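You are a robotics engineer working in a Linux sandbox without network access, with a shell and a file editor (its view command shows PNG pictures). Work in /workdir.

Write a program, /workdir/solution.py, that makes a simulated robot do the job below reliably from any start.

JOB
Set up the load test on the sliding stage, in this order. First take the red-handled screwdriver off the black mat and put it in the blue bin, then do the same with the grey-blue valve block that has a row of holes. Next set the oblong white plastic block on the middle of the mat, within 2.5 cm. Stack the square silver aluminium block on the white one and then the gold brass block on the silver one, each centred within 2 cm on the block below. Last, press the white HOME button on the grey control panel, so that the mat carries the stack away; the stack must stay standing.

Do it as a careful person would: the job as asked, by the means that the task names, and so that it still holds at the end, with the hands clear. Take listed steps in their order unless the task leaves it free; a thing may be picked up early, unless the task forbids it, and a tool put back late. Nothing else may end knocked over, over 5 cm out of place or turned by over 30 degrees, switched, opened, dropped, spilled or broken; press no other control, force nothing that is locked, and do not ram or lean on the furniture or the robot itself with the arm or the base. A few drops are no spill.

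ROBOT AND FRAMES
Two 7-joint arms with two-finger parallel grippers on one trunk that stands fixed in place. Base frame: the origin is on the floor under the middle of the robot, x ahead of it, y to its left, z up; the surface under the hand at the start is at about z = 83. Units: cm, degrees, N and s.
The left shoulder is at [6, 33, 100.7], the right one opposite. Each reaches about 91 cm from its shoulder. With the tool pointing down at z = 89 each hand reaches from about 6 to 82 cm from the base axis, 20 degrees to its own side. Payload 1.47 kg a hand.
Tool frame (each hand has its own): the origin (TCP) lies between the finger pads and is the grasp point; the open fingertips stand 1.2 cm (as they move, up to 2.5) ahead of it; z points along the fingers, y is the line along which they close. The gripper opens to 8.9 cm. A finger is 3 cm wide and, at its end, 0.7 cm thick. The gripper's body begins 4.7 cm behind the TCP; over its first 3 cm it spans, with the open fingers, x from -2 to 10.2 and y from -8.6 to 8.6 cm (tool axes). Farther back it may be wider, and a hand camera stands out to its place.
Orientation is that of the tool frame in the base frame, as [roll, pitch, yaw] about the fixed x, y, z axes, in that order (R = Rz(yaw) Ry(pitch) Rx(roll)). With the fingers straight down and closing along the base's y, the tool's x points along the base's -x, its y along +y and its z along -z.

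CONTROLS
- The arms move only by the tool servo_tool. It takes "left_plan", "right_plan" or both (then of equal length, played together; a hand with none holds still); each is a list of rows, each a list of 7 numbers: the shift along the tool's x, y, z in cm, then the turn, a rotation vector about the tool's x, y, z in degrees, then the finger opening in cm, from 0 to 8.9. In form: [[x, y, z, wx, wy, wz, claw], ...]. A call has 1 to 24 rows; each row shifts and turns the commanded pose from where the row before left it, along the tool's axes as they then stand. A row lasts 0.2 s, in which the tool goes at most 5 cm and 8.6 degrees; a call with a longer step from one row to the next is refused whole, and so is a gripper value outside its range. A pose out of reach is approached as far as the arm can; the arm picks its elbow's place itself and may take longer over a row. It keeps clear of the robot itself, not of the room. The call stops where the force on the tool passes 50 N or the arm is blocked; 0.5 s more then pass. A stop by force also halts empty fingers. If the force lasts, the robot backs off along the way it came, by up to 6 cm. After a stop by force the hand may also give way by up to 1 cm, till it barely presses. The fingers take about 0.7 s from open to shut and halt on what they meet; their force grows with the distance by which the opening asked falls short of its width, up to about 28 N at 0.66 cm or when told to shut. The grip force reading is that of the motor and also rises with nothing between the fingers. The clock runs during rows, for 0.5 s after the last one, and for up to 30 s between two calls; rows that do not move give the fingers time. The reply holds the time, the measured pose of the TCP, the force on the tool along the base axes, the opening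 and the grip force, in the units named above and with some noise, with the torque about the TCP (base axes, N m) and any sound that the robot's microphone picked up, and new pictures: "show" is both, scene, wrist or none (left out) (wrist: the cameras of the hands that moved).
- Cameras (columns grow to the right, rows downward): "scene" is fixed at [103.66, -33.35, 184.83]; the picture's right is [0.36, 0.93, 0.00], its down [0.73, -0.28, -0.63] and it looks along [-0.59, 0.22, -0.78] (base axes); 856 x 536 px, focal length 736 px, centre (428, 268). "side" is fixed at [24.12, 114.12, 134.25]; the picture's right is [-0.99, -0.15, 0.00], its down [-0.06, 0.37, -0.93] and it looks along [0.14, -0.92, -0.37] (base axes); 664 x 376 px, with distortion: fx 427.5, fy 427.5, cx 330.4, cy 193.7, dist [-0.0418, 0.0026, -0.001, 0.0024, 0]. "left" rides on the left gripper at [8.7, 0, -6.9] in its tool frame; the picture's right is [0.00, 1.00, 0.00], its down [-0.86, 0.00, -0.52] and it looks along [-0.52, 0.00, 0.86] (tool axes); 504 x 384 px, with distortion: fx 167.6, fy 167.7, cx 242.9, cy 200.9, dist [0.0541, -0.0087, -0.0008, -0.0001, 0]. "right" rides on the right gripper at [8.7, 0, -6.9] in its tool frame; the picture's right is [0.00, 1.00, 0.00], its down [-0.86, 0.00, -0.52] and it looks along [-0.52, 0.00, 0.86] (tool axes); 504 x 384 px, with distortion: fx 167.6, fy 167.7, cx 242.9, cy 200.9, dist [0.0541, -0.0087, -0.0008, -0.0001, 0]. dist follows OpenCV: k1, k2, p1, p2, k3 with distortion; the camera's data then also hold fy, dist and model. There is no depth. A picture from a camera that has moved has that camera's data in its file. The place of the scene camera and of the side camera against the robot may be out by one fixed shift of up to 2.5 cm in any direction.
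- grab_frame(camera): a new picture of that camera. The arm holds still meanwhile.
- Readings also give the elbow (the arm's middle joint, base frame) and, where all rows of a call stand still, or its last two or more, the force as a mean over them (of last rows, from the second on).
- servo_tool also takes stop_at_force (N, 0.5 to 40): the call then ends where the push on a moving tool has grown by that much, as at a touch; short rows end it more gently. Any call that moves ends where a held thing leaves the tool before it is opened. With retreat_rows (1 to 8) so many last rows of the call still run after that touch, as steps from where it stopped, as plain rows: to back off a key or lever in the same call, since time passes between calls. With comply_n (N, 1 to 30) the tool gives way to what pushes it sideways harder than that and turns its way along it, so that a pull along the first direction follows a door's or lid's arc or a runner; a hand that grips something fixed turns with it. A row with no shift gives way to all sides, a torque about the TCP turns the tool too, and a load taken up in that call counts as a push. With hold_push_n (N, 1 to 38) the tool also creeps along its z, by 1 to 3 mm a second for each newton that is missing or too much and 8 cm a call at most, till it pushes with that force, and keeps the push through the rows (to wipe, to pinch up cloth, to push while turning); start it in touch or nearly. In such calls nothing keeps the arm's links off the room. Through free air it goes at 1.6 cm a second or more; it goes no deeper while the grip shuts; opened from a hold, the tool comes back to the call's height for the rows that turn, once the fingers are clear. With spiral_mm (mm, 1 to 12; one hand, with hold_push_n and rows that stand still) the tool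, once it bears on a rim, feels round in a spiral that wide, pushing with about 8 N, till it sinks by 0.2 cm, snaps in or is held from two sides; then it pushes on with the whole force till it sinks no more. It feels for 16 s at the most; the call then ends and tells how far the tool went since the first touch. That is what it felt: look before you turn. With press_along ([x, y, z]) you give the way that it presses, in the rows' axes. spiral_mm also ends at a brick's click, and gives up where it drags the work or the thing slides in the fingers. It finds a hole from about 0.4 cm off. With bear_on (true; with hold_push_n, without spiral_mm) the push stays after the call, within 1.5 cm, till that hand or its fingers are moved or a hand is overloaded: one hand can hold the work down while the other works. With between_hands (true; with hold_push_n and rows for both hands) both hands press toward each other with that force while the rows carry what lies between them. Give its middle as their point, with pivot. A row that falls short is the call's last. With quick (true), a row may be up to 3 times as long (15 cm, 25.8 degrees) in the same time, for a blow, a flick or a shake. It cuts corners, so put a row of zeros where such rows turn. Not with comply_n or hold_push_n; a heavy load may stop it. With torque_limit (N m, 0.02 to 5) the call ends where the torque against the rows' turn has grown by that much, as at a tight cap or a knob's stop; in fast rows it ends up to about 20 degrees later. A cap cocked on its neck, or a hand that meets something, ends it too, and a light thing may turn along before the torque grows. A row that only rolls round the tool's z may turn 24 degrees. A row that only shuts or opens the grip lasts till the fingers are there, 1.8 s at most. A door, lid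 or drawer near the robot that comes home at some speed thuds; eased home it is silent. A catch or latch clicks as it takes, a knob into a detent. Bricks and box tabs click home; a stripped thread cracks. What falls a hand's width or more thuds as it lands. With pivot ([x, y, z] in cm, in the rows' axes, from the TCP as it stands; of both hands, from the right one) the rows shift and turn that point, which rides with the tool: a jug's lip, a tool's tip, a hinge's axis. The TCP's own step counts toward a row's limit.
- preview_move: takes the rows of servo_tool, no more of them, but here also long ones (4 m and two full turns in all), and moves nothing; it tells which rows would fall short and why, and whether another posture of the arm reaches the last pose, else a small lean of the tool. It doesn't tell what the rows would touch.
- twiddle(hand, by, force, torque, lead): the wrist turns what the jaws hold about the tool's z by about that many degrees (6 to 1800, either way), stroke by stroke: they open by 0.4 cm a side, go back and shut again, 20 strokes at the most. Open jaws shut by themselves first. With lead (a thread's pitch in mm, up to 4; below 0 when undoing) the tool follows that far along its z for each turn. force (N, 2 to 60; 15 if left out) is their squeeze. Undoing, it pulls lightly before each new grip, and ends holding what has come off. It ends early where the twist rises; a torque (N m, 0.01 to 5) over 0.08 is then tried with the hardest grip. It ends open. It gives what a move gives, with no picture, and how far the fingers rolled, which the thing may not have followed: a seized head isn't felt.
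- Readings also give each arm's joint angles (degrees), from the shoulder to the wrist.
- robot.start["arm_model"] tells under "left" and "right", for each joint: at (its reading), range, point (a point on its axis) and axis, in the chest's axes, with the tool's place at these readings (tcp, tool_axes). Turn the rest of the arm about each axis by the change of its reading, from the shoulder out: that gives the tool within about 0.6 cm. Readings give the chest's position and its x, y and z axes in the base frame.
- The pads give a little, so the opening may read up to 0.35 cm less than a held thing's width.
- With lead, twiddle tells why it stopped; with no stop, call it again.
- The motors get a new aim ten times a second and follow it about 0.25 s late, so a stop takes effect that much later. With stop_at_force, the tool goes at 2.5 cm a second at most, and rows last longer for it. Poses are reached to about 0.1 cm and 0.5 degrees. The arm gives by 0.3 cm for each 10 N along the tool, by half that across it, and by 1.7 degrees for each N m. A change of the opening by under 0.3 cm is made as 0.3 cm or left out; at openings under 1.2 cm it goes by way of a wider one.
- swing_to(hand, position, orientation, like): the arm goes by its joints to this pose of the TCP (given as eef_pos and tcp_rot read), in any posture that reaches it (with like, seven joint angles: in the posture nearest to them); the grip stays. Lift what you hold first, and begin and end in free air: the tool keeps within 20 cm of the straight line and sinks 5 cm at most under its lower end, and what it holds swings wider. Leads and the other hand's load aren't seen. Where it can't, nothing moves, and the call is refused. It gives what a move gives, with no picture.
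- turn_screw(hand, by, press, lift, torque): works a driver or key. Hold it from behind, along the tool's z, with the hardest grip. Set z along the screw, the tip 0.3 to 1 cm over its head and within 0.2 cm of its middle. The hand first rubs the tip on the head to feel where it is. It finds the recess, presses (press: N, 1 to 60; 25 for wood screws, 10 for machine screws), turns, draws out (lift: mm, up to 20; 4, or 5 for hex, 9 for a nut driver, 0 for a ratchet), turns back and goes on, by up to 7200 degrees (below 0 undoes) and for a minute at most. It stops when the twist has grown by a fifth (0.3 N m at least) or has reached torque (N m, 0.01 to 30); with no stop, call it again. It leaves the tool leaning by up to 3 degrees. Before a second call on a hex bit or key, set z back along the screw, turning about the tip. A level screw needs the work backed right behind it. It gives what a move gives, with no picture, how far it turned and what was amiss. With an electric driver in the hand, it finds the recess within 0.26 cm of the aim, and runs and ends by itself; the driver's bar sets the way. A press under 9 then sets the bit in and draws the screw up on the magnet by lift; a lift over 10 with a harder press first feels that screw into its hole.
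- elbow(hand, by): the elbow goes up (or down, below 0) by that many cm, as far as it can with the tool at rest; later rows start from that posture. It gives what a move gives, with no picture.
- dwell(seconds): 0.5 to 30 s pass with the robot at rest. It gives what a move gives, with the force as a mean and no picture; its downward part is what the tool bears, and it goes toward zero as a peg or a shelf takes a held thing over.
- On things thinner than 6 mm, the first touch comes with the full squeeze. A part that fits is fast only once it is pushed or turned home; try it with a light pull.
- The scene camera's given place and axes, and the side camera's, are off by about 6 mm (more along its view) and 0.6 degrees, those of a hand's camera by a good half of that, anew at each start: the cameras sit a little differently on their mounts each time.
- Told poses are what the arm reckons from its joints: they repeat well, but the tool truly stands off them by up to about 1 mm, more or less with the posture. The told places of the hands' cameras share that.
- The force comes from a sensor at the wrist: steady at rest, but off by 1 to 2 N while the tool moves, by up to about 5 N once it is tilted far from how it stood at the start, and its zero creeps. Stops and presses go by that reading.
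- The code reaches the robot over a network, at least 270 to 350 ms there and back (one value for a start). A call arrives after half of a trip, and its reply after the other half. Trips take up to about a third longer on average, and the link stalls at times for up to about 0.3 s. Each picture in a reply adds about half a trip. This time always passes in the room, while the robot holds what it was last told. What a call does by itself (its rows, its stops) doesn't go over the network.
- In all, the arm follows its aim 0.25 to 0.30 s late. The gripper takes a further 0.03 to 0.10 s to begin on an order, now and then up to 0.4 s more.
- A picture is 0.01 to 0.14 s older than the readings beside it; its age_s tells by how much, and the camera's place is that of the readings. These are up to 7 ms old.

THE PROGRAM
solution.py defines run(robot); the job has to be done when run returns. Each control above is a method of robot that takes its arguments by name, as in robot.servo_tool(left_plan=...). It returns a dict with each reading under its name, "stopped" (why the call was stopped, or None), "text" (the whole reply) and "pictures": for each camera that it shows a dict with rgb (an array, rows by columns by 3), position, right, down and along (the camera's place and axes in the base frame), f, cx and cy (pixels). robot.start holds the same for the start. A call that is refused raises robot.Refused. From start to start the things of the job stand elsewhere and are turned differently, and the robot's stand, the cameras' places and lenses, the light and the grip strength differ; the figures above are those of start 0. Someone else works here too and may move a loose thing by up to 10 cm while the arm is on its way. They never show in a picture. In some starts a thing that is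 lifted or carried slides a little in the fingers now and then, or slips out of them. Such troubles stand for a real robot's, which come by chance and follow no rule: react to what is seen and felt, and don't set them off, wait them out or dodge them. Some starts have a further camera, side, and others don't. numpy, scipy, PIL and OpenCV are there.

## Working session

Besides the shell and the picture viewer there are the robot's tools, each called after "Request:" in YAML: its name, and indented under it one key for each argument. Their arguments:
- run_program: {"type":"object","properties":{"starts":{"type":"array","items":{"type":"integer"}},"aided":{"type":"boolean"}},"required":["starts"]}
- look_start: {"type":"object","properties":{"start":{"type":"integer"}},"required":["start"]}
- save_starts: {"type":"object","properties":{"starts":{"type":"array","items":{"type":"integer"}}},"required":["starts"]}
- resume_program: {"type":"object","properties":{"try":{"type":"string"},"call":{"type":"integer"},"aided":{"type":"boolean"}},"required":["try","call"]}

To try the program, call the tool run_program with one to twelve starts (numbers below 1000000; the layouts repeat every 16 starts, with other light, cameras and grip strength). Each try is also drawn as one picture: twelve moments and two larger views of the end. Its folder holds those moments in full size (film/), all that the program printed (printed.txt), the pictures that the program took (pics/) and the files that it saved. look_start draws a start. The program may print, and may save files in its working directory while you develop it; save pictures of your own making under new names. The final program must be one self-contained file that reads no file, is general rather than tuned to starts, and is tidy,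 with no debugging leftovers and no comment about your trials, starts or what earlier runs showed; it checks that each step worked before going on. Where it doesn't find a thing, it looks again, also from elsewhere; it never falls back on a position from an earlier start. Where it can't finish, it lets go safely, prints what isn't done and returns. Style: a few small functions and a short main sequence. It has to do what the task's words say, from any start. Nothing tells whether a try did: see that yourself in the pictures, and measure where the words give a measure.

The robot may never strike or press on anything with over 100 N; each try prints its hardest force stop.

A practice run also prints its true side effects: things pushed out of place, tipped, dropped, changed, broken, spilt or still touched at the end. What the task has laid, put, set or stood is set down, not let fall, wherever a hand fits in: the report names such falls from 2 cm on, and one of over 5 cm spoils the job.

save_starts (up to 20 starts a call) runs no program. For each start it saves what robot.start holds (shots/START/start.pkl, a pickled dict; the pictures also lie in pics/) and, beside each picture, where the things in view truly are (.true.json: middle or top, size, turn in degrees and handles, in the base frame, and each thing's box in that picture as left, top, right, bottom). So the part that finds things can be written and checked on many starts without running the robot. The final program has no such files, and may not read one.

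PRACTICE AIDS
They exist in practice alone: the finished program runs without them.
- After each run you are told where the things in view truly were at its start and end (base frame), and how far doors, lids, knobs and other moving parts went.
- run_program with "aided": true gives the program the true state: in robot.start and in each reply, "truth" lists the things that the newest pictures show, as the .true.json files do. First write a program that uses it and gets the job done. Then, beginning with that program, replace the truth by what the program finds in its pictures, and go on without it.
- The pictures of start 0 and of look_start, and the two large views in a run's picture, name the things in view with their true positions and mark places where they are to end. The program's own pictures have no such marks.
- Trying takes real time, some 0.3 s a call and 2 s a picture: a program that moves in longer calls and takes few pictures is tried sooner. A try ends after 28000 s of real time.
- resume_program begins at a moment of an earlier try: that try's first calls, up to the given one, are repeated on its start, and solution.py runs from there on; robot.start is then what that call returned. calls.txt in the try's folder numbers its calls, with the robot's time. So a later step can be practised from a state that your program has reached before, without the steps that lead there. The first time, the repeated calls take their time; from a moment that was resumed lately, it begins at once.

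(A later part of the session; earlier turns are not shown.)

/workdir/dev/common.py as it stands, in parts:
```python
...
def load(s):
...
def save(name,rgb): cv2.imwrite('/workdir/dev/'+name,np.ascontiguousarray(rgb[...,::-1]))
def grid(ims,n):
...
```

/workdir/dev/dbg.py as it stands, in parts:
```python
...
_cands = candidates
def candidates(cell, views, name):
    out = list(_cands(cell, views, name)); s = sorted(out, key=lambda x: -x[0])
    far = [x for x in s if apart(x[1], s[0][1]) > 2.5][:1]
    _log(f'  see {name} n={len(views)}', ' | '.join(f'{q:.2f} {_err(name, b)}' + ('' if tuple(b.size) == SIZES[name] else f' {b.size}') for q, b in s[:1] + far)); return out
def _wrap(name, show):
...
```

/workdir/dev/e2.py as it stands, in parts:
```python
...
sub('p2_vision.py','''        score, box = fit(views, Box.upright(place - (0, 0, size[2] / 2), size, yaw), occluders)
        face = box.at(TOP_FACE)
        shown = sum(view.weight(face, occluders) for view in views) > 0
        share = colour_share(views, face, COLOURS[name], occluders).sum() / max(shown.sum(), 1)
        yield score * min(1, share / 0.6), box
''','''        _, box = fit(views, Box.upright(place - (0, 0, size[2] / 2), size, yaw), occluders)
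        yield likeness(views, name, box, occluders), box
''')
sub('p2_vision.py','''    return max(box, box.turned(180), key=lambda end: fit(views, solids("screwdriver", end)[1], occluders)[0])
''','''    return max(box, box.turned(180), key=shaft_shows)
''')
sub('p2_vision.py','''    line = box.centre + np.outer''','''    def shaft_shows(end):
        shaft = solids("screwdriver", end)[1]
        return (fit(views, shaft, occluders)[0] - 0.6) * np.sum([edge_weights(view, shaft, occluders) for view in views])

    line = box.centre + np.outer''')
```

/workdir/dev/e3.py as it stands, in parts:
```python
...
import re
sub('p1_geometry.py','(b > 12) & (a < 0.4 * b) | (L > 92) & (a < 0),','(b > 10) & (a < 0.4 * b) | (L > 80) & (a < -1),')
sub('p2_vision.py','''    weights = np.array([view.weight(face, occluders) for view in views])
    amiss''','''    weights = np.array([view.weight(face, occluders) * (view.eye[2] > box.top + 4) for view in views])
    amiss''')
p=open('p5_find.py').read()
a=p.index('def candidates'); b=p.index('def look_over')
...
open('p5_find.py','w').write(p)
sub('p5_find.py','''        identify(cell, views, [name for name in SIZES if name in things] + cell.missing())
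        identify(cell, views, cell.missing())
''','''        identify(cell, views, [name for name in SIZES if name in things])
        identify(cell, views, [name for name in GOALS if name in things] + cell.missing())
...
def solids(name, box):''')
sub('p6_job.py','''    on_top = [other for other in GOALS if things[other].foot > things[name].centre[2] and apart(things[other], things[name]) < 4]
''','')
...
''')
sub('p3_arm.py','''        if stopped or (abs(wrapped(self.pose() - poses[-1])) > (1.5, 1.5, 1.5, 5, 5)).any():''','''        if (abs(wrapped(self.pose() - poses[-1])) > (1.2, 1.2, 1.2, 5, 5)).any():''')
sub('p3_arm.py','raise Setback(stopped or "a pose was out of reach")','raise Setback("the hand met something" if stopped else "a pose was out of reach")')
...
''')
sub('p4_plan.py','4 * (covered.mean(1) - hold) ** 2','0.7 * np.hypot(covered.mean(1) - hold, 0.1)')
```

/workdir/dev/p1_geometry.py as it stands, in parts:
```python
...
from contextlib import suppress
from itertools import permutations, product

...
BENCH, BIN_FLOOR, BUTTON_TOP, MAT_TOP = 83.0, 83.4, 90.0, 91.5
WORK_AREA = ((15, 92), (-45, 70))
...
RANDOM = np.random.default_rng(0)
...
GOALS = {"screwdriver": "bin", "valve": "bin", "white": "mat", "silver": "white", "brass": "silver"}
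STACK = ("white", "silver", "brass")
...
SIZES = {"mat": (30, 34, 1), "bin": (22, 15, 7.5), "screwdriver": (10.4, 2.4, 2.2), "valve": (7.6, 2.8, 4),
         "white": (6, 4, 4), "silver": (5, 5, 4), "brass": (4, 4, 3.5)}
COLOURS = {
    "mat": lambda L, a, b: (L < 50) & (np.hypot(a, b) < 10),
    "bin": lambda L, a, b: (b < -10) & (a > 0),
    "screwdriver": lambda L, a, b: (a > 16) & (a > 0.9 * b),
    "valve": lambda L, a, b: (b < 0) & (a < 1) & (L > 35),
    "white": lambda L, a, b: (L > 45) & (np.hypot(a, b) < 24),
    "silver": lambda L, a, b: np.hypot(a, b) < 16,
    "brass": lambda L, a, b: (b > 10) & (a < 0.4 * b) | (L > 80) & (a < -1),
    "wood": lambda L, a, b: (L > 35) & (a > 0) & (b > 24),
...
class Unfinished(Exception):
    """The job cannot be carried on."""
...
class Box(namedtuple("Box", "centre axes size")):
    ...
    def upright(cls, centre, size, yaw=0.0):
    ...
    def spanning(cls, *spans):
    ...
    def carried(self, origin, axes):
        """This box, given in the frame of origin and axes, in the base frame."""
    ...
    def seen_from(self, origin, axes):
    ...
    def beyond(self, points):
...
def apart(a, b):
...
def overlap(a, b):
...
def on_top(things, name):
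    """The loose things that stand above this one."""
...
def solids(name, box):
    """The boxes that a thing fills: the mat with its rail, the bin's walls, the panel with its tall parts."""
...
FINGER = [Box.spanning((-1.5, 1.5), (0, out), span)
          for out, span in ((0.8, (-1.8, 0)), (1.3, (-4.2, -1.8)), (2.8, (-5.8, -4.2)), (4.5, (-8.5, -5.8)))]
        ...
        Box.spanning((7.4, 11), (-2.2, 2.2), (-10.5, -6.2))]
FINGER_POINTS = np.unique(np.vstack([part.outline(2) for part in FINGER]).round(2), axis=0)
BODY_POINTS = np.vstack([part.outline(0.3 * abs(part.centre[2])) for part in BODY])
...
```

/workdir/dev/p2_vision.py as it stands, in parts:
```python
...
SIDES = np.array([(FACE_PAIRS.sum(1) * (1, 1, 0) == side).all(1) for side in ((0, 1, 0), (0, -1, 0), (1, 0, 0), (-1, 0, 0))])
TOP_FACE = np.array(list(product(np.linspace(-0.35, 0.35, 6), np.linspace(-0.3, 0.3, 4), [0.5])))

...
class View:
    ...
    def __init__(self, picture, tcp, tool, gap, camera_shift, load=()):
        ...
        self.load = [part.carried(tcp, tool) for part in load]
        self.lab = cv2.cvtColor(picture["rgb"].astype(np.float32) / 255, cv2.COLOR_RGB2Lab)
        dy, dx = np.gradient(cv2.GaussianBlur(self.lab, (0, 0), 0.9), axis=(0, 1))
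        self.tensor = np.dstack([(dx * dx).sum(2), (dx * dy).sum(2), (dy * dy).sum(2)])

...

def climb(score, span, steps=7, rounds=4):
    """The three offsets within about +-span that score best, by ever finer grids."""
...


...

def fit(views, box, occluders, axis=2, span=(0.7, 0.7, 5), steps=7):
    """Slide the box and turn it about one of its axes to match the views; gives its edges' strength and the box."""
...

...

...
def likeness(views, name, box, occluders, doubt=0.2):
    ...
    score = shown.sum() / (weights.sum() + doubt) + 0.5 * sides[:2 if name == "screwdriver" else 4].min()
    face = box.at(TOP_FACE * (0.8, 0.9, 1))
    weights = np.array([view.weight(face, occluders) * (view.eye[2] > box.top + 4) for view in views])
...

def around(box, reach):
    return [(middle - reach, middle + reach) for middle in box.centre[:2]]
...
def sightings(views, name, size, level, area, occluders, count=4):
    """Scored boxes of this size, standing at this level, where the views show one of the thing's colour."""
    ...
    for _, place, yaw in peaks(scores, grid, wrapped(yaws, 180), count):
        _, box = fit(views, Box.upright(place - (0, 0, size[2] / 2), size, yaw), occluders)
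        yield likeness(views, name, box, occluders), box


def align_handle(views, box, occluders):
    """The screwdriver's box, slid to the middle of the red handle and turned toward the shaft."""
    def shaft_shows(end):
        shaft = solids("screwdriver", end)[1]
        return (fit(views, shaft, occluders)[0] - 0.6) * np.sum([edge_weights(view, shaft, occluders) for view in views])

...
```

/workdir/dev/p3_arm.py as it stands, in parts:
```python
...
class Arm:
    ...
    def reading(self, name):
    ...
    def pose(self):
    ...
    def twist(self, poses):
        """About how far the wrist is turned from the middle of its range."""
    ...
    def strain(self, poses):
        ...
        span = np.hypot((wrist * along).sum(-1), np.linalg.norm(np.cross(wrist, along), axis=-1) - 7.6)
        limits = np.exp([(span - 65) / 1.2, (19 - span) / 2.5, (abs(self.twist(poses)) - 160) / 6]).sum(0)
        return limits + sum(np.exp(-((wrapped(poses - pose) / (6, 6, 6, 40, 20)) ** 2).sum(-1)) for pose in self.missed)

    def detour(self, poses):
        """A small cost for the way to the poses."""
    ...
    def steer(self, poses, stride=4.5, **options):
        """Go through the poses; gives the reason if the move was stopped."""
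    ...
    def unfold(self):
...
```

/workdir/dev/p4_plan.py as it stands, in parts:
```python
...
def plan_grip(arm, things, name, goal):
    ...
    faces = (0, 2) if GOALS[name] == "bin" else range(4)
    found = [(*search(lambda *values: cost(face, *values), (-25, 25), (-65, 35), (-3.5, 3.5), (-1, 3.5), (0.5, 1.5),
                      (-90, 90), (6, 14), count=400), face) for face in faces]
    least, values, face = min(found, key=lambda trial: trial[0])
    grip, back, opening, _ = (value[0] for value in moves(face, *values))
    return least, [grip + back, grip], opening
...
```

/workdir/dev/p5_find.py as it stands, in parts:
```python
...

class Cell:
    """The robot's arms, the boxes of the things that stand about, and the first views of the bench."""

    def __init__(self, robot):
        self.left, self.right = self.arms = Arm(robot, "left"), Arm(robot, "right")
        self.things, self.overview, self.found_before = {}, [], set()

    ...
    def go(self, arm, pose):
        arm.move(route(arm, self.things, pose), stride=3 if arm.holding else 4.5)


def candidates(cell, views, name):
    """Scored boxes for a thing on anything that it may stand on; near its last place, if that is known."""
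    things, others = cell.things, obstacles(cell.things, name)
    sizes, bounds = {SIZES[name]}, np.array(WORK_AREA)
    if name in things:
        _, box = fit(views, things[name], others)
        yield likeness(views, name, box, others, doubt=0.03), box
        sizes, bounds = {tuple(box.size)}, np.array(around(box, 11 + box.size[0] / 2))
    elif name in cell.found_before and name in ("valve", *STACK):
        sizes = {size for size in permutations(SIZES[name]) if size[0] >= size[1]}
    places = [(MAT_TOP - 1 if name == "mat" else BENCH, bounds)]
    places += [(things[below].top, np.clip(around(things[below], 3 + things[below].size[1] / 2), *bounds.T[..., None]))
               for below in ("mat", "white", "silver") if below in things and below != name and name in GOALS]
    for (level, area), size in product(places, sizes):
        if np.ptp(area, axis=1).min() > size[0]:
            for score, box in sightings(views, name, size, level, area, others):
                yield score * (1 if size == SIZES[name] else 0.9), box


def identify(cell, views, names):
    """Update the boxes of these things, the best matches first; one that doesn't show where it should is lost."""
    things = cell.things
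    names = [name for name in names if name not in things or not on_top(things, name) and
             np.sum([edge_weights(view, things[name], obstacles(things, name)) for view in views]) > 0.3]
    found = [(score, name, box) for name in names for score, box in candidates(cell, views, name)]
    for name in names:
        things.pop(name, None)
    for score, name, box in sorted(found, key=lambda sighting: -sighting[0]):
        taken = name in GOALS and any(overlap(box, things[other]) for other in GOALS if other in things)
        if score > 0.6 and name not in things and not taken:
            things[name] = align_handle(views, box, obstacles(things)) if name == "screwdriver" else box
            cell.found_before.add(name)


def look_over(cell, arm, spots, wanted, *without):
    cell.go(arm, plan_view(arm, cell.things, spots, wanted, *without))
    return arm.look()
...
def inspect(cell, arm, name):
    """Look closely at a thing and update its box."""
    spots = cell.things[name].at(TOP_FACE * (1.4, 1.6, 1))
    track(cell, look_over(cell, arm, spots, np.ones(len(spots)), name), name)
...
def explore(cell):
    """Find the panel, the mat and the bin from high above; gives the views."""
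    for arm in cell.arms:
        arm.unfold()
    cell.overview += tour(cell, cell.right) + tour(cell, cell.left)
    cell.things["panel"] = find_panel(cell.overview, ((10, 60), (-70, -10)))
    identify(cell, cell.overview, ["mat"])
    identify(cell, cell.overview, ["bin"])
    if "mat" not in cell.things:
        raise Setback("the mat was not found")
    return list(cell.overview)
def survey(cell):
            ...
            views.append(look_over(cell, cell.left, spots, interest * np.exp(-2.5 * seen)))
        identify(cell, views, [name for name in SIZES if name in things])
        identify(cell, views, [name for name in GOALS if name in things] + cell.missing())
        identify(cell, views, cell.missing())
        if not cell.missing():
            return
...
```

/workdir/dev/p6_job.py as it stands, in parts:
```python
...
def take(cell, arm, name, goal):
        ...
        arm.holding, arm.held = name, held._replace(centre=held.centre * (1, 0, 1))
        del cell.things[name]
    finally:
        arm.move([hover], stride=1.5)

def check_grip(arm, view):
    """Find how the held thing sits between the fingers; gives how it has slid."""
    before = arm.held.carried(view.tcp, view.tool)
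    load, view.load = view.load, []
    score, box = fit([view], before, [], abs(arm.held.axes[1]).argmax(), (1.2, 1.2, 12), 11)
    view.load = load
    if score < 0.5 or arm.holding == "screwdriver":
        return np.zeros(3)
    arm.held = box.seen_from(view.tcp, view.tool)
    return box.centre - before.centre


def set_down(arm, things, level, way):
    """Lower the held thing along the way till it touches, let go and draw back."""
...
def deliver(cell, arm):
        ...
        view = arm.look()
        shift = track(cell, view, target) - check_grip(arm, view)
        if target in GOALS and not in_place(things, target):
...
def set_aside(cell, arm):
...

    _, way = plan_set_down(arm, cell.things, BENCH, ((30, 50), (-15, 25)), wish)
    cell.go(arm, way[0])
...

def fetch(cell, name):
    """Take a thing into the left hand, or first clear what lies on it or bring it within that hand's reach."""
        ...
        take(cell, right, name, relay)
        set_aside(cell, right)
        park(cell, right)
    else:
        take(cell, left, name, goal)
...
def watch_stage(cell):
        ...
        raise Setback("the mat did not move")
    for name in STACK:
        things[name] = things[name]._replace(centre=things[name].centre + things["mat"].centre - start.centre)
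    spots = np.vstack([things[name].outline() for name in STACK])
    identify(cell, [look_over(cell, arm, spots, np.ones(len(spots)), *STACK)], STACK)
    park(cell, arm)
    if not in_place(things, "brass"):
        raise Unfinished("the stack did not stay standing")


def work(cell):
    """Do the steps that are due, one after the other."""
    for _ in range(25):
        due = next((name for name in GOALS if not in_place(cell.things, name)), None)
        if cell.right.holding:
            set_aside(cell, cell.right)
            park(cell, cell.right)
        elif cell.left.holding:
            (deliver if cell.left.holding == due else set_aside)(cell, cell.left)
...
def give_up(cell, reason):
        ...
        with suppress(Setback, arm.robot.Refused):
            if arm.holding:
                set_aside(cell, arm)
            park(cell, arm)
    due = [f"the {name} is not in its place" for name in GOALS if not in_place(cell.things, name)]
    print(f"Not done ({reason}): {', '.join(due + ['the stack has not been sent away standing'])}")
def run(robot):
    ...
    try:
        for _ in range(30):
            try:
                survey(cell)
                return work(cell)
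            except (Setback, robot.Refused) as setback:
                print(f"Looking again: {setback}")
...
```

```bash
cd /workdir/runs; echo == 19; grep "silver\|stop\|white" 010_start19/log.txt | sed -n '8,64p' | cut -c1-180; echo == 28; tail -12 010_start28/log.txt | cut -c1-180; echo == 7; grep -B1 "silver" 010_start7/log.txt | grep -v "^--" | head -20 | cut -c1-180
```

```text
== 19
[244]   see white n=1 1.26 [0.22 0.05 0.  ] 1 | 0.31 [13.46  1.89  0.  ] 48
[252] take white gap 6.0 F 28.3 (4s)
[252] plan_set_down white 1.31 rest [ 64.91  26.61  94.35 180.31  -1.3 ] low [0.   0.   1.21 0.   0.  ] (0s)
[265]   stop: 5 (left hand): the force on the tool changed by as much as w [ 64.36  26.57  94.32 180.51  -1.3 ] F [-0.2  0.1  0.3] gap 6.0
[272]   see white n=1 1.38 [0.29 0.14 0.  ] 1 | 0.20 [-14.77 -14.92  -8.5 ] 81
[279]   see silver n=1 1.04 [0.27 0.21 0.  ] 1 | 0.79 [ 5.02 -1.91  8.5 ] 1
[279] plan_grip left silver 2.09 [-2.45  0.1   0.71] [177.66 -65.  ] back [-9.8  0.4  0.1] open 7.2 (3s)
[279] plan_grip right silver 1.38 [-1.07 -0.01  0.53] [180.31 -65.  ] back [-11.2   -0.06   0.  ] open 7.9 (4s)
[279] plan_grip left silver 2.59 [-1.36 -0.73  1.95] [28.13 -0.68] back [-12.07  -6.45   0.6 ] open 8.9 (4s)
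[294]   see silver n=1 0.94 [-0.08  0.15  0.  ] 1 | 0.23 [-10.32 -14.01   8.5 ] -3
[297]   stop: 10 (left hand): the force on the tool changed by as much as  [45.67 22.34 87.35 27.7  -0.4 ] F [-2.1  0.2  0.9] gap 8.88
[316]   see white n=3 1.02 [-0.34  0.29  0.  ] -1 | 0.01 [-13.78   6.67  -8.5 ] 51
[316]   see silver n=3 0.68 [-0.18  0.14  0.  ] -0 | 0.42 [ 8.24 -1.1   8.5 ] -2
[316]   see white n=3 1.02 [-0.34  0.29  0.  ] -1 | 0.02 [-13.19  10.15  -8.5 ] 35
[316]   see silver n=3 0.71 [-0.21  0.14  0.  ] 1 | 0.41 [ 8.31 -1.07  8.5 ] -2
[328]   see silver n=1 0.96 [ 1.74 -2.99  8.5 ] 4 | 0.92 [0.08 0.16 0.  ] 1
[328] plan_grip left silver 0.10 [0.11 0.02 0.95] [189.64  -0.69] back [-1.02 -0.17  5.91] open 7.6 (2s)
[328] plan_grip left silver 0.09 [-0.03 -0.    0.97] [187.01  -0.6 ] back [-2.01 -0.25  5.93] open 7.9 (3s)
[340]   see silver n=1 0.40 [-8.87 10.41  0.  ] -4 | 0.38 [ 9.83 -1.53 12.5 ] -3
[366]   see white n=3 1.34 [0.07 0.43 0.  ] 1 | 0.48 [9.33 8.31 0.  ] -56
[366]   see white n=3 1.34 [0.1  0.44 0.  ] 1 | 0.45 [10.01  8.73  0.  ] -56
[366]   see silver n=3 0.87 [-0.27  0.    0.  ] 1 | 0.47 [ 8.22 13.33  9.  ] -3 [5. 4. 5.]
[380]   see silver n=1 1.01 [0.16 0.16 0.  ] 1 | 0.77 [ 5.13 -2.07  8.5 ] 2
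[380] plan_grip left silver 1.97 [-1.95  0.    0.84] [179.88 -65.  ] back [-9.61  0.02  0.  ] open 7.3 (4s)
[380] plan_grip right silver 0.93 [-2.02 -0.03  0.74] [180.8  -64.66] back [-10.28  -0.14   1.99] open 7.5 (4s)
[392] plan_grip right silver 1.02 [-2.09 -0.04  0.73] [181.2  -64.79] back [-10.27  -0.22   0.  ] open 6.6 (4s)
[408]   see silver n=1 0.92 [ 0.11 -0.06  0.  ] -0 | 0.26 [-9.07  0.74  8.5 ] -3
[417] take silver gap 5.0 F 27.6 (5s)
[417] plan_set_down silver 0.42 rest [ 32.34  18.76  85.63 183.94 -64.7 ] low [0.   0.   1.21 0.   0.  ] (2s)
[427]   stop: 4 (left hand): the arm was blocked (arm near the other arm); [ 43.31  42.11 110.79  58.17  -2.8 ] F [ 0.1 -0.3 -1.6] gap 7.88
[432]   stop: 5 (left hand): the arm was blocked (arm near the other arm); [ 42.62  42.17 108.9   72.21  -2.5 ] F [ 0.   0.1 -0.1] gap 7.88
[435]   stop: 3 (left hand): the arm was blocked (arm near the other arm); [ 42.6   42.14 108.91  72.91  -2.5 ] F [-0.4 -0.3  0.2] gap 7.88
[460]   see white n=3 1.30 [0.04 0.26 0.  ] 1 | 0.20 [ -6.9  -13.46  -8.5 ] -87
[460]   see white n=3 1.30 [0.04 0.26 0.  ] 1 | 0.14 [-2.36 -0.91  0.  ] -88
[460] plan_set_down silver 0.46 rest [ 30.03  17.89  85.63 270.94 -64.7 ] low [0.   0.   1.21 0.   0.  ] (1s)
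[479]   stop: 12 (right hand): the force on the tool changed by as much as [ 30.09  17.39  85.98 -89.16 -64.8 ] F [ 1.   0.  -0.3] gap 5.0
[497]   see silver n=1 1.24 [0.09 0.26 0.  ] 1 | 0.11 [-8.2   3.06  0.  ] 2
[497] plan_grip left silver 0.12 [0.3  0.01 1.22] [181.26  17.57] back [0.46 0.01 6.43] open 8.1 (2s)
[497] plan_grip left silver 0.12 [0.28 0.02 1.19] [183.13  17.39] back [0.46 0.03 6.01] open 8.0 (2s)
[505]   see silver n=1 1.29 [0.27 0.18 0.  ] 1 | 0.16 [-8.06  2.87  0.  ] -11
[513] take silver gap 5.0 F 28.1 (2s)
[513] plan_set_down silver 1.33 rest [ 64.13  27.2   98.71 271.31  17.4 ] low [0.  0.  1.2 0.  0. ] (0s)
[519]   see white n=1 1.13 [-0.09  0.3   0.  ] 0 | 0.22 [-0.15  4.46  0.  ] 0
[525]   stop: 10 (left hand): the force on the tool changed by as much as  [ 64.04  27.43  99.18 271.3   17.4 ] F [ 0.4  0.4 -0.8] gap 5.0
[532]   see silver n=1 1.29 [-0.02  0.34  0.  ] 1 | 0.39 [-0.1   2.95  0.  ] 2
[568]   see silver n=1 0.76 [ 0.13 -0.05  0.  ] 1 | 0.44 [ 0.19 -2.68  0.  ] 1
[572]   see silver n=1 0.32 [ 9.87  8.27 -4.  ] 1 | 0.25 [10.16 -2.04 -4.  ] 2
[597]   see white n=3 0.44 [1.5  2.61 0.  ] -0 | 0.25 [0.14 0.1  0.  ] 0
[597]   see white n=3 0.44 [1.5  2.61 0.  ] -0 | 0.26 [-27.9  21.5  -8.5] -85
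[597]   see silver n=3 0.28 [-8.78 10.96 -4.  ] 1 | 0.28 [ 10.88 -11.22  -4.  ] 0
[597]   see white n=3 0.44 [1.5  2.61 0.  ] -0 | 0.26 [-27.9  21.5  -8.5] -85
[597]   see silver n=3 0.28 [-8.78 10.96 -4.  ] 1 | 0.28 [ 10.88 -11.22  -4.  ] 0
[646]   see white n=6 0.33 [-0.21  1.28  0.  ] -89 | 0.24 [ -4.76 -35.78  -8.5 ] 3
[646]   see silver n=6 0.43 [ -4.74 -35.65 -12.5 ] 2 | 0.35 [-0.28  0.83 -3.5 ] 2 [5. 4. 5.]
[646]   see white n=6 0.33 [-0.21  1.28  0.  ] -89 | 0.24 [ -4.76 -35.78  -8.5 ] 3
[646]   see silver n=6 0.43 [ -4.74 -35.65 -12.5 ] 2 | 0.35 [-0.28  0.83 -3.5 ] 2 [5. 4. 5.]
[705]   see white n=9 0.35 [0.14 0.32 0.  ] -1 | 0.24 [ -4.78 -35.82  -8.5 ] 4
== 28
[519]   stop: 10 (left hand): the force on the tool changed by as much as  [ 70.34  21.18 102.72 180.32 -11.6 ] F [ 0.2 -0.2 -1.8] gap 3.99
[526]   view 46 left [ 64.  22. 109. 176.  -9.] [ 19.  16. -10.  79.   2.  76.   5.]
[526]   see brass n=1 1.32 [0.08 0.1  0.05] 0 | 0.20 [-13.98 -13.97 -16.45] -8
[534]   view 47 right [ 32. -42.  99. -90.   0.] [  3. -44. -18. 148. -12.  75. -96.]
[534] find_panel [ 31.75 -41.75  90.  ] 0 (0s)
[542]   stop: 12 (right hand): the force on the tool changed by as much as [ 31.77 -41.74  92.13 -89.9   -0.3 ] F [0.2 0.1 2.6] gap 0.0
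[551]   view 48 left [ 42.  42. 114.  55.   0.] [   8.  -20.  -17.  108.   -6.   91. -133.]
[557]   view 49 left [ 42.  42. 114.  55.   0.] [   8.  -20.  -17.  108.   -6.   91. -133.]
[563]   view 50 left [ 42.  42. 114.  55.   0.] [   8.  -20.  -17.  108.   -6.   91. -133.]
[572]   view 51 left [ 59.  66. 107. 192. -12.] [ -9.  24. -32.  76.  18.  73. -29.]
[572]   see brass n=1 0.44 [-0.97 -0.54  0.05] 1 | 0.42 [ 2.69  0.07 -7.95] 0
[587] end 186.68394277
== 7
[76]   see white n=11 1.23 [-0.03 -0.04  0.  ] 1 | 0.31 [14.8  11.38  0.  ] -28
[76]   see silver n=11 0.57 [-0.1  -0.11  0.  ] 1 | 0.23 [ -8.36 -34.41   0.  ] 13
[76]   see brass n=11 1.03 [-0.06 -0.05  0.05] -0 | 0.56 [ 11.2  -13.75   0.05] -24
[76]   see silver n=11 0.57 [-0.1  -0.11  0.  ] 1 | 0.28 [ -7.91 -33.81   4.  ] 14
[128]   see brass n=14 1.08 [-0.02 -0.07  0.05] -1 | 0.18 [-1.95 -3.54  0.05] 1
[128]   see silver n=14 0.64 [-0.15 -0.06  0.  ] -1 | 0.22 [ -7.47 -33.8    0.  ] 15
[320]   view 26 left [40. 16. 97. 70.  5.] [-21. -24.  44. 134.  13.  64. -95.]
[320]   see silver n=1 0.85 [-0.04 -0.02  0.  ] 1 | 0.31 [-1.84 11.21  8.5 ] -19
[320] plan_grip left silver 0.34 [-1.16 -0.38  1.22] [18.14 34.41] back [-9.14 -2.99  7.26] open 7.7 (4s)
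[320] plan_grip left silver 0.33 [-1.14 -0.34  1.24] [16.84 35.  ] back [-8.97 -2.71  5.12] open 8.3 (3s)
[331]   view 27 left [40. 10. 91. 17. 35.] [ -13.  -31.   60.  152.   -9.   28. -110.]
[331]   see silver n=1 0.68 [10.96  2.12  8.5 ] 2 | 0.62 [ 0.46 -0.69  8.5 ] -19
[331] plan_grip left silver 0.09 [-0.01  0.02  0.99] [111.84   1.24] back [-0.16  0.4   7.15] open 7.8 (3s)
[341]   view 28 left [ 61.  15. 102. 112.   2.] [-23.  30.  57.  82. -26.  83. -34.]
[341]   see silver n=1 0.36 [ 0.89 10.93  8.5 ] -17 | 0.32 [10.62 10.85 12.5 ] -16
[360]   see brass n=3 1.23 [-0.05 -0.01  0.05] 1 | 0.27 [-7.58  6.94  0.05] 31
[360]   see silver n=3 0.40 [15.62 12.94 12.5 ] -21 | 0.40 [1.91 5.28 0.  ] -29
[360]   see silver n=3 0.40 [1.91 5.28 0.  ] -29 | 0.38 [15.65 12.94 12.5 ] -22
[406]   see brass n=6 1.22 [-0.01 -0.01  0.05] 1 | 0.12 [-3.67 -7.04  0.05] 30
[406]   see silver n=6 0.38 [-0.11 -0.02  0.  ] -0 | 0.38 [15.6  12.94 12.5 ] -21
```

```bash
cd /workdir/dev; grep -n "view" ../runs/010_start19/log.txt | awk '$1 ~ /\[(328|340|568|572|58.|59.)\]/' | cut -c1-100; cat > zz.py <<'E'
from vw import *
ims=[]
for a in sys.argv[1:]:
    run,n,*idx=a.split(','); R=raws(run)
    for i in map(int,idx):
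        r=R[i]; v=mkview(r); b=tbox(n,r['truth']); c=v.pixels(b.centre[None])[0]
        w=max(50,np.ptp(v.pixels(b.outline()),axis=0).max()*1.3); k=160/w
        M=np.array([[-k,0,160+k*c[0]],[0,-k,160+k*c[1]]])
        im=cv2.warpAffine((255*(v.picture['rgb']/255.)**0.6).astype(np.uint8),M,(320,320),flags=cv2.INTER_CUBIC)
        for p in v.pixels(b.outline(20)): cv2.circle(im,tuple(int(x) for x in M@np.r_[p,1]),2,(0,255,0),-1)
        occ=obstacles({k:tbox(k,r['truth']) for k in NAMES if NAMES[k] in r['truth']},n); f=fit([v],b,occ)
        cv2.putText(im,f'{run[-3:]} {i} w{edge_weights(v,b,occ).sum():.2f} f{f[0]:.2f} l{likeness([v],n,f[1],occ,.03):.2f}',(5,20),0,.55,(255,255,0),2); ims.append(im)
save('z.png',grid(ims,5))
E
python3 - <<'E'
from vw import *
for run in ('010_start19',):
    print([(i,round(r['t'])) for i,r in enumerate(raws(run)) if r['t']>320 and r['t']<345 or 560<r['t']<650])
E
```

```text
94:[328]   view 30 left [38. 24. 96. 59. 33.] [ -2. -33.  34. 150. -18.  58. -83.]
98:[340]   view 31 left [ 55.  24. 100. 187.  -1.] [-20.   5.  31. 106.  -3.  69.  19.]
161:[568]   view 47 left [ 64.  27. 107.  91.  -0.] [ 12.  23. -10.  71.   4.  87. -86.]
165:[572]   view 48 left [ 64.  25. 107.  91.   4.] [ 15.  24.  -9.  68.   0.  88. -82.]
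168:[586]   view 50 left [ 58.  26. 106. 195. -11.] [ 21.   1. -12. 102.  -4.  66.  25.]
169:[597]   view 51 left [ 33.   9. 107.   1.  22.] [  54.  -35.   -2.  137.  -20.   66. -120.]
[(30, 328), (31, 340), (47, 568), (48, 572), (49, 578), (50, 586), (51, 597), (52, 628), (53, 637), (54, 646)]
```

```bash
cd /workdir/dev; python3 zz.py 010_start19,silver,30,47,48,49,50,51,53 010_start28,brass,51 010_start7,silver,8,9,26,27,29,30,31; sed -n '158,167p' ../runs/010_start19/log.txt | cut -c1-170
```

```text
[552]   see brass n=1 1.33 [0.16 0.1  0.05] -0 | 0.05 [-6.41 11.39  0.05] -34
[559] take brass gap 4.0 F 28.1 (4s)
[559] plan_set_down brass 1.24 rest [ 63.98  27.46 102.51  91.13   0.1 ] low [0.  0.  1.2 0.  0. ] (0s)
[568]   view 47 left [ 64.  27. 107.  91.  -0.] [ 12.  23. -10.  71.   4.  87. -86.]
[568]   see silver n=1 0.76 [ 0.13 -0.05  0.  ] 1 | 0.44 [ 0.19 -2.68  0.  ] 1
[568] check_grip [-0.03  1.61 -0.46] held [-1.4   0.    1.72] err [-0.02  1.57  1.51] 0 (0s)
[568] plan_set_down brass 0.95 rest [ 64.16  25.35 102.88  91.12   3.61] low [0.  0.  1.2 0.  0. ] (0s)
[572]   view 48 left [ 64.  25. 107.  91.   4.] [ 15.  24.  -9.  68.   0.  88. -82.]
[572]   see silver n=1 0.32 [ 9.87  8.27 -4.  ] 1 | 0.25 [10.16 -2.04 -4.  ] 2
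[578]   view 49 left [ 61.  27. 107. 104.  -2.] [ 14.  15. -11.  83.   4.  82. -73.]
```

View /workdir/dev/z.png

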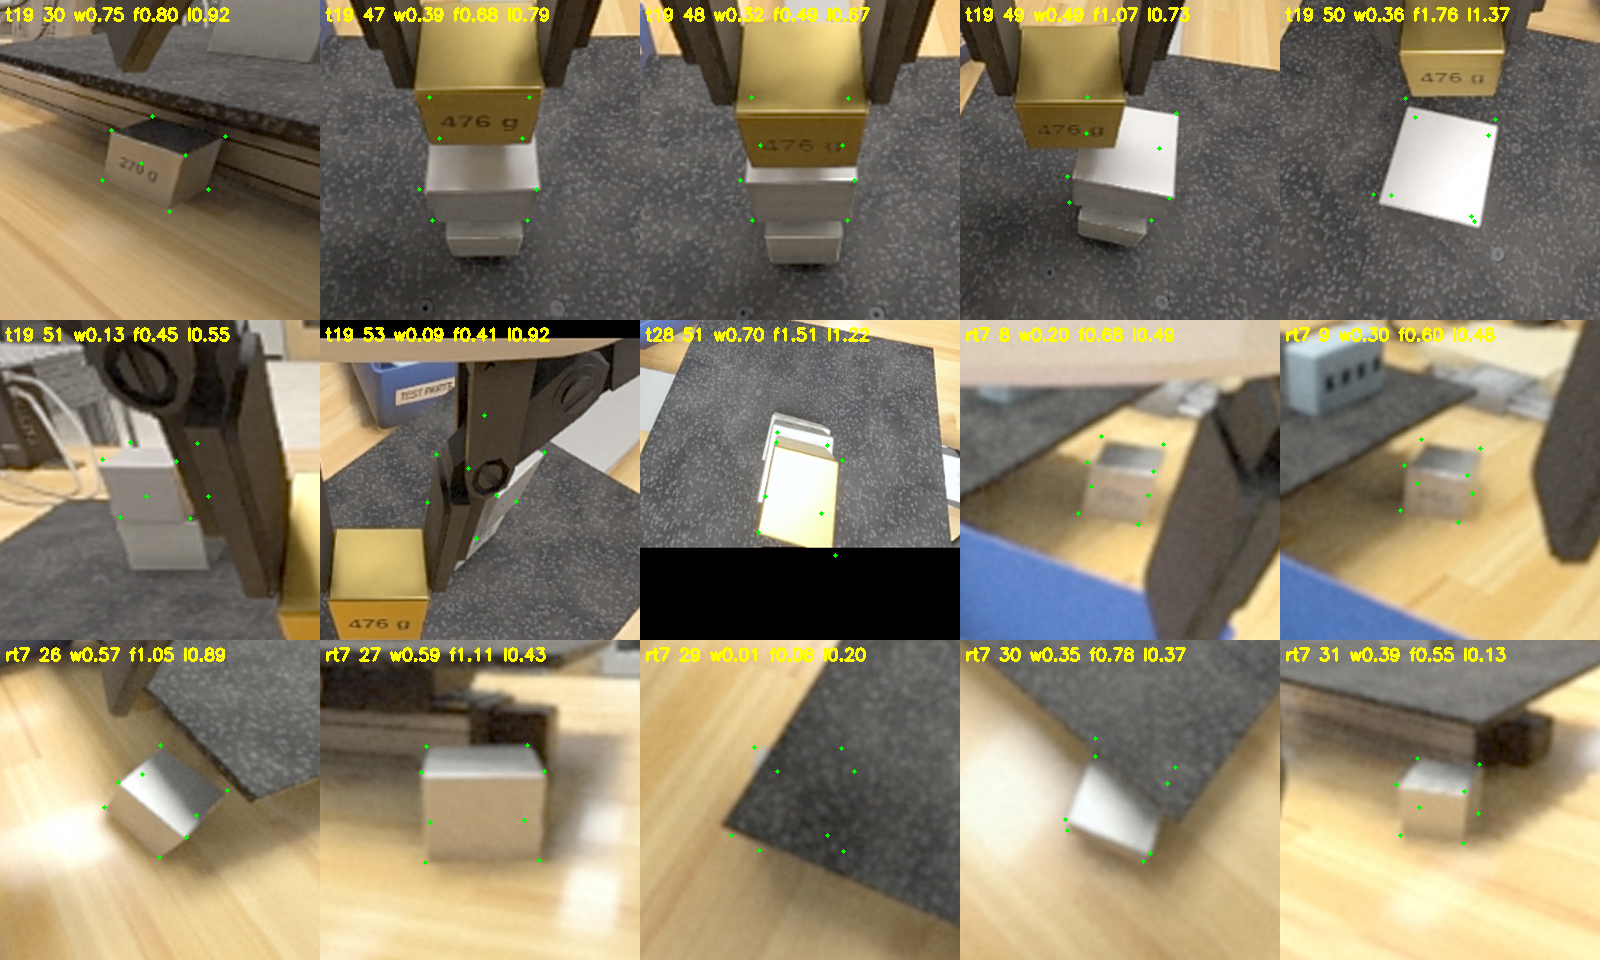

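```bash
cd /workdir/dev; sed -n 78p ../runs/009_start3/log.txt; grep "view.*right" ../runs/010_start19/log.txt | tail -4; python3 -c "
from common import *
m=load(0)[0]['arm_model']['left']; print(m['range'])"; cat fk.py | head -40; export OMP_NUM_THREADS=1; sed -i 's/\[:22\]/[:26]/' b1.py; (time python3 b1.py c2.pkl 010_start19 010_start7 010_start28 010_start21) 2>&1 | tail -5
```

```text
[280]   view 26 left [ 45.  28.  86. 177. -65.] [ -54.  -58.   94.  166.  175.   36. -110.]
[11]   view 1 right [ 34. -42. 112. -89.   4.] [  5. -37. -12. 124. -11.  93. -96.]
[14]   view 2 right [ 31. -50. 116. -90.   2.] [   2.  -34.  -21.  113.  -14.   99. -108.]
[408]   view 36 right [  43.   27.   86. -179.  -65.] [117.  78. -70.  88.   5.  30.  84.]
[474]   view 40 right [ 30.  18.  90. -89. -65.] [ -18.   59.   76.  120. -176.    2.  109.]
[[-175.0, 175.0], [-116.0, 118.0], [-175.0, 175.0], [-3.0, 181.0], [-175.0, 175.0], [-95.0, 178.0], [-175.0, 175.0]]
import pickle,numpy as np
from scipy.spatial.transform import Rotation as Rot
from common import load
M=load(0)[0]['arm_model']
def fk(h,q):
    m=M[h]; R=np.eye(3); t=np.zeros(3); pts=[]
    for i in range(7):
        p=R@np.array(m['point'][i])+t; a=R@np.array(m['axis'][i]); pts.append(p+[0,0,100.7])
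        Q=Rot.from_rotvec(a/np.linalg.norm(a)*np.radians(q[i]-m['at'][i])).as_matrix()
        R=Q@R; t=Q@(t-p)+p
    return np.array(pts),R@np.array(m['tcp'])+t+[0,0,100.7],R@np.array(m['tool_axes']).T
2157

real	4m18.131s
user	8m13.142s
sys	0m2.561s
```

```bash
cd /workdir/dev; cat > b9.py <<'E'
from vw import *
from functools import lru_cache
C=[c for f in ('c1.pkl','c2.pkl') for c in pickle.load(open(f,'rb')) if c['label']>=0 and c['name'] in('white','silver')]
@lru_cache(2)
def RR(run): return raws(run)
@lru_cache(30)
def VV(run,i): return mkview(RR(run)[i])
G=np.stack(np.meshgrid(np.linspace(-.3,.3,11),np.linspace(-.3,.3,11),[.5]),-1)[:,:,0]
out=[]
for c in C:
    V=[VV(c['run'],i) for i in c['idx']]; b=Box(*c['box']); occ=[Box(*o) for o in c['occ']]
    s=likeness(V,'brass' if 0 else c['name'],b,occ); P=b.at(G); num=np.zeros(3); den=0
    for v in V:
        ray=v.eye-b.at(np.array([0,0,.5])); w=v.weight(P,occ)[1:-1,1:-1]*np.clip((ray[2]/np.linalg.norm(ray)-.15)/.2,0,1)
        L=read(cv2.GaussianBlur(v.lab[...,0],(0,0),.9),v.pixels(P))
        d=abs(np.diff(L,2,0))[:,1:-1]+abs(np.diff(L,2,1))[1:-1]
        lap=read(abs(cv2.GaussianBlur(v.lab[...,0],(0,0),.9)-cv2.GaussianBlur(v.lab[...,0],(0,0),2)),v.pixels(P))[1:-1,1:-1]
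        num+=[(w*(d>3)).sum(),(w*d.clip(0,6)).sum(),(w*(lap>1.5)).sum()]; den+=w.sum()
    hold=np.linalg.norm((b.centre-c['mat'][0])[:2]-[-6.5,-36])<4
    if c['label']==1 or hold and s>.3: out.append([c['label'],s,*(num/(den+3)),den])
out=np.array(out)
for l in (1,0): print(l,(out[:,0]==l).sum(),'\n',np.percentile(out[out[:,0]==l,1:],[0,10,50,90,97,100],axis=0).T)
E
python3 b9.py
```

```text
1 444 
 [[  0.09   0.68   0.94   1.16   1.19   1.35]
 [  0.     0.     0.     0.1    0.26   0.67]
 [  0.     0.19   0.59   1.47   2.35   3.88]
 [  0.     0.     0.     0.23   0.47   0.81]
 [  0.    27.51  80.08 194.68 243.13 337.6 ]]
0 46 
 [[  0.3    0.32   0.38   0.54   0.57   0.6 ]
 [  0.05   0.56   0.72   0.92   0.92   0.95]
 [  1.23   3.44   4.44   5.34   5.46   5.64]
 [  0.18   0.44   0.62   0.76   0.8    0.82]
 [ 30.06  36.14  99.66 197.32 220.65 225.1 ]]
```

```bash
cd /workdir/dev && cat > e4.py <<'E'
from sub import sub
def between(f,a,b,new):
    p=open(f).read(); i=p.index(a); j=p.index(b,i) if b else len(p); open(f,'w').write(p[:i]+new+p[j:])
sub('p1_geometry.py','(L > 80) & (a < -1),','(L > 80) & (a < -1) | (L > 97),')
sub('p1_geometry.py','part.outline(2) for part in FINGER','part.outline(1.6) for part in FINGER')
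sub('p2_vision.py','TOP_FACE = np.array(list(product(np.linspace(-0.35, 0.35, 6), np.linspace(-0.3, 0.3, 4), [0.5])))','TOP_FACE = np.array(list(product(*[np.linspace(-0.3, 0.3, 11)] * 2, [0.5])))')
sub('p2_vision.py','''        self.lab = cv2.cvtColor(picture["rgb"].astype(np.float32) / 255, cv2.COLOR_RGB2Lab)
        dy, dx = np.gradient(cv2.GaussianBlur(self.lab, (0, 0), 0.9), axis=(0, 1))
''','''        self.lab = cv2.GaussianBlur(cv2.cvtColor(picture["rgb"].astype(np.float32) / 255, cv2.COLOR_RGB2Lab), (0, 0), 0.9)
        dy, dx = np.gradient(self.lab, axis=(0, 1))
''')
sub('p2_vision.py','''def climb(score''','''    def lettered(self, face):
        """Where a square grid of points shows fine detail."""
        light = read(self.lab[..., 0], self.pixels(face)).reshape(11, 11)
        return sum(np.pad(abs(np.diff(rows, 2))[1:-1], 1).T if k else np.pad(abs(np.diff(rows, 2))[1:-1], 1)
                   for k, rows in enumerate((light, light.T))).ravel() > 3


def climb(score''')
sub('p2_vision.py','''-1, 0))


    def lettered''','''-1, 0))

    def lettered''')
sub('p2_vision.py','''        return sum(np.pad(abs(np.diff(rows, 2))[1:-1], 1).T if k else np.pad(abs(np.diff(rows, 2))[1:-1], 1)
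                   for k, rows in enumerate((light, light.T))).ravel() > 3
''','''        return np.pad(abs(np.diff(light, 2, 0))[:, 1:-1] + abs(np.diff(light, 2, 1))[1:-1], 1, "edge").ravel() > 3
''')
between('p2_vision.py','    face = box.at(TOP_FACE * (0.8','def around','''    face = box.at(TOP_FACE)
    rays = [view.eye - face.mean(0) for view in views]
    weights = np.array([view.weight(face, occluders) * np.clip(5 * ray[2] / np.linalg.norm(ray) - 0.75, 0, 1)
                        for view, ray in zip(views, rays)])
    coloured, lettered = (((weights * marks).sum() + unseen) / (weights.sum() + 25 * doubt) for marks, unseen in (
        ([view.coloured(face, COLOURS[name]) for view in views], 1), ([view.lettered(face) for view in views], 0)))
    return score * min(1, coloured / 0.6) * (1 - 0.7 * lettered * (name in ("white", "silver")))


def match(views, name, box, occluders, doubt=0.2):
    """The likeness and the box of a thing that is about where this box is."""
    _, box = fit(views, box, occluders)
    if name == "screwdriver":
        box = align_handle(views, box, occluders)
    return likeness(views, name, box, occluders, doubt), box


''')
sub('p2_vision.py','''        _, box = fit(views, Box.upright(place - (0, 0, size[2] / 2), size, yaw), occluders)
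        yield likeness(views, name, box, occluders), box
''','''        yield match(views, name, Box.upright(place - (0, 0, size[2] / 2), size, yaw), occluders)
''')
sub('p2_vision.py','''def fit(views''','''def sight(views, box, occluders):
    return np.sum([edge_weights(view, box, occluders) for view in views])


def fit(views''')
sub('p2_vision.py','* np.sum([edge_weights(view, shaft, occluders) for view in views])','* sight(views, shaft, occluders)')
between('p5_find.py','def candidates','def look_over','''def candidates(cell, views, name):
    """Scored boxes for a thing: at its last place, and on anything that it may stand on."""
    things, others = cell.things, obstacles(cell.things, name)
    last, sizes, bounds = things.get(name, cell.lost.get(name)), {SIZES[name]}, np.array(WORK_AREA)
    if last and (on_top({**things, name: last}, name) or name in things and sight(views, last, others) < 0.3):
        return [(2, last)]
    found = [match(views, name, last, others, doubt=0.03)] if last else []
    if name in things:
        sizes, bounds = {tuple(last.size)}, np.array(around(last, 11 + last.size[0] / 2))
        if sight(views, last, others) * (0.55 - found[0][0]) < 0.1:
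            found.append((SURE, last))
    elif last and name in ("valve", *STACK):
        sizes = {size for size in permutations(SIZES[name]) if size[0] >= size[1]}
    floors = [things[below] for below in ("mat", "white", "silver") if below in things and below != name and name in GOALS]
    floors.append(Box.spanning(*WORK_AREA, (0, MAT_TOP - 1 if name == "mat" else BENCH)))
    for floor, size in product(floors, sizes):
        area = np.clip(around(floor, 3 + floor.size[1] / 2), *bounds.T[..., None])
        if np.ptp(area, axis=1).min() > size[0]:
            found += [(score * (1 if size == SIZES[name] else 0.9), box)
                      for score, box in sightings(views, name, size, floor.top, area, others)
                      if floor.beyond(box.centre)[:2].max() < 0.5]
    return found


def identify(cell, views, names):
    """Update the boxes of these things, the best matches first; one that doesn't show where it should is lost."""
    things = cell.things
    found = [(score, name, box) for name in names for score, box in candidates(cell, views, name)]
    cell.lost.update({name: things.pop(name) for name in names if name in things})
    for score, name, box in sorted(found, key=lambda sighting: -sighting[0]):
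        taken = name in GOALS and any(overlap(box, things[other]) for other in GOALS if other in things)
        if score >= SURE and name not in things and not taken:
            things[name] = box


''')
sub('p5_find.py','self.things, self.overview, self.found_before = {}, [], set()','self.things, self.lost, self.overview = {}, {}, []')
sub('p5_find.py','''class Cell:
    """The robot's arms, the boxes of the things that stand about, and the first views of the bench."""''','''class Cell:
    """The robot's arms, the boxes of the things that stand about, the last boxes of the others, and views of the bench."""''')
sub('p5_find.py','''float)}

''','''float)}
# The likeness from which a thing counts as found.
SURE = 0.6

''')
sub('p5_find.py','''        arm.move(route(''','''        if arm.contorted() and abs(pose[4]) < 40:
            arm.steer([np.r_[arm.pose()[:2], 116, arm.pose()[3:]]])
            arm.unfold()
        arm.move(route(''')
sub('p5_find.py','cell.things[name].at(TOP_FACE * (1.4, 1.6, 1))','cell.things[name].at(TOP_FACE[::5] * (1.6, 1.6, 1))')
between('p5_find.py','        identify(cell, views, [name for name in SIZES if name in things])','        if not cell.missing','''        identify(cell, views, [name for name in SIZES if name in things] + cell.missing())
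        identify(cell, views, cell.missing())
''')
sub('p5_find.py','''    for arm in cell.arms:
        arm.unfold()
    cell.overview''','''    cell.overview''')
sub('p3_arm.py','''    def detour(self''','''    def contorted(self):
        """Whether the upper arm or the forearm has rolled over."""
        return abs(self.reading("joint angles")[[2, 4]]).max() > 115

    def detour(self''')
sub('p3_arm.py','''(19 - span) / 2.5, (abs(self.twist(poses)) - 160) / 6]).sum(0)''','''(17 - span) / 2.5, (10 - wrist[..., 0]) / 2,
                         (abs(self.twist(poses)) - 160) / 6]).sum(0)''')
between('p4_plan.py','    found = [(*search(lambda *values: cost(face','    grip, back, opening, _ =','''    bounds = (-25, 25), (-65, 35), (-3.5, 3.5), (-1, 3.5), (0.5, 1.5), (-90, 90), (6, 14)
    found = []
    for count in (400, 1600):
        found += [(*search(partial(cost, face), *bounds, count=count), face) for face in faces]
        least, values, face = min(found, key=lambda trial: trial[0])
        if least < 0.6:
            break
''')
sub('p1_geometry.py','from itertools','from functools import partial\nfrom itertools')
between('p6_job.py','def check_grip','def set_down','''def check_grip(arm, view):
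    """Find how the held thing sits between the fingers; gives how it has slid."""
    before, view.load = arm.held.carried(view.tcp, view.tool), []
    score, box = max((fit([view], before._replace(centre=before.centre - (0, 0, sag)), [], abs(arm.held.axes[1]).argmax(),
                          (0.6, 0.6, 8), 9) for sag in (0, 1, 2)), key=lambda trial: trial[0])
    if score < 0.5 or arm.holding == "screwdriver":
        box = before
    arm.held, view.load = box.seen_from(view.tcp, view.tool), solids(arm.holding, box)
    return box.centre - before.centre


''')
sub('p6_job.py','shift = track(cell, view, target) - check_grip(arm, view)','shift = -check_grip(arm, view) + track(cell, view, target)')
sub('p6_job.py','        del cell.things[name]\n','        cell.lost[name] = cell.things.pop(name)\n')
sub('p6_job.py','((30, 50), (-15, 25)), wish)','((32, 50), (-15, 18)), wish)')
sub('p6_job.py','''def fetch(cell, name):''','''def retire(cell, arm):
    if arm.holding:
        set_aside(cell, arm)
    park(cell, arm)


def fetch(cell, name):''')
sub('p6_job.py','''        set_aside(cell, right)
        park(cell, right)
''','''        retire(cell, right)
''')
sub('p6_job.py','''        if cell.right.holding:
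            set_aside(cell, cell.right)
            park(cell, cell.right)
        elif cell.left.holding:''','''        if cell.left.holding:''')
sub('p6_job.py','''            if arm.holding:
                set_aside(cell, arm)
            park(cell, arm)
''','''            retire(cell, arm)
''')
sub('p6_job.py','''    try:
        for _ in range(30):
            try:
                survey(cell)
''','''    for arm in cell.arms:
        arm.unfold()
    try:
        for _ in range(30):
            try:
                retire(cell, cell.right)
                survey(cell)
''')
between('p6_job.py','    for name in STACK:\n        things[name] = things[name]._replace','def work','''    for name in STACK:
        things[name] = things[name]._replace(centre=things[name].centre + things["mat"].centre - start.centre)
    top, views = things["brass"], []
    for _ in range(3):
        views.append(look_over(cell, arm, top.outline(), RANDOM.random(len(top.outline())) ** 4, *STACK))
        score, _ = max(sightings(views, "brass", top.size, top.foot, around(top, 8), []), key=lambda s: s[0])
        if score >= SURE:
            return park(cell, arm)
    del things["brass"]
    raise Unfinished("the stack was not seen standing")


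''')
sub('dbg.py',"    out = list(_cands(cell, views, name)); s = sorted(out, key=lambda x: -x[0])\n","    out = list(_cands(cell, views, name)); s = sorted(out, key=lambda x: -x[0])\n    if not s or s[0][0] == 2: return out\n")
E
python3 e4.py; ./mk.sh; cat > b7.py <<'E'
from vw import *
import os
from functools import lru_cache
C=[c for f in ('c1.pkl','c2.pkl') for c in pickle.load(open(f,'rb')) if c['label']>=0]
@lru_cache(2)
def RR(run): return raws(run)
@lru_cache(30)
def VV(run,i): return mkview(RR(run)[i])
for c in C:
    V=[VV(c['run'],i) for i in c['idx']]; b=Box(*c['box']); occ=[Box(*o) for o in c['occ']]
    c['s']=likeness(V,c['name'],b,occ); c['l']=likeness(V,c['name'],b,occ,0.03); c['w']=sight(V,b,occ)
    c['cov']=any(abs(o.foot-b.top)<.5 and apart(o,b)<3 for o in occ)
for n in NAMES:
    if n=='mat': continue
    t=[c for c in C if c['name']==n and c['local'] and c['label']==1 and not c['cov'] and c['w']>.3]; f=[c for c in C if c['name']==n and c['label']==0]
    print(n,len(t),'new',np.percentile([c['s'] for c in t],[0,5,20,50]),'local',np.percentile([c['l'] for c in t],[0,5,20]),'false',np.percentile([c['s'] for c in f],[90,98,100]))
    print('   refuted',[(c['run'][-9:],c['idx'][0],len(c['idx']),round(c['l'],2)) for c in t if c['w']*(.55-c['l'])>.1])
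    if n not in('screwdriver','bin'): print('   false>.6',[(c['run'][-9:],c['idx'][0],len(c['idx']),round(c['s'],2),round(c['d'],1)) for c in f if c['s']>.6])
E
python3 b7.py | sed 's/np.float64//g'
```

```text
bin 106 new [0.57 0.64 0.74 0.89] local [0.75 0.83 0.94] false [0.51 0.63 0.8 ]
   refuted []
screwdriver 76 new [0.45 0.73 0.87 0.96] local [0.56 0.78 0.95] false [0.72 0.83 1.02]
   refuted []
valve 133 new [0.03 0.31 0.88 1.01] local [0.04 0.8  1.05] false [0.32 0.43 0.56]
   refuted [('9_start12', 40, 1, (0.34)), ('9_start12', 80, 1, (0.04))]
   false>.6 []
white 94 new [0.22 0.39 0.85 1.02] local [0.45 0.86 1.06] false [0.3  0.44 0.8 ]
   refuted []
   false>.6 [('09_start5', 138, 1, (0.8), (1.4)), ('10_start7', 35, 3, (0.68), (58.4))]
silver 116 new [0.27 0.55 0.77 0.94] local [0.49 0.66 0.91] false [0.27 0.41 0.72]
   refuted []
   false>.6 [('0_start19', 44, 3, (0.63), (71.6)), ('10_start7', 30, 1, (0.72), (7.0))]
brass 115 new [0.26 0.7  0.87 1.01] local [0.63 0.89 1.06] false [0.35 0.49 0.79]
   refuted []
   false>.6 [('08_start0', 27, 3, (0.62), (4.0)), ('0_start28', 20, 1, (0.79), (8.7)), ('0_start28', 25, 1, (0.77), (9.2))]
```

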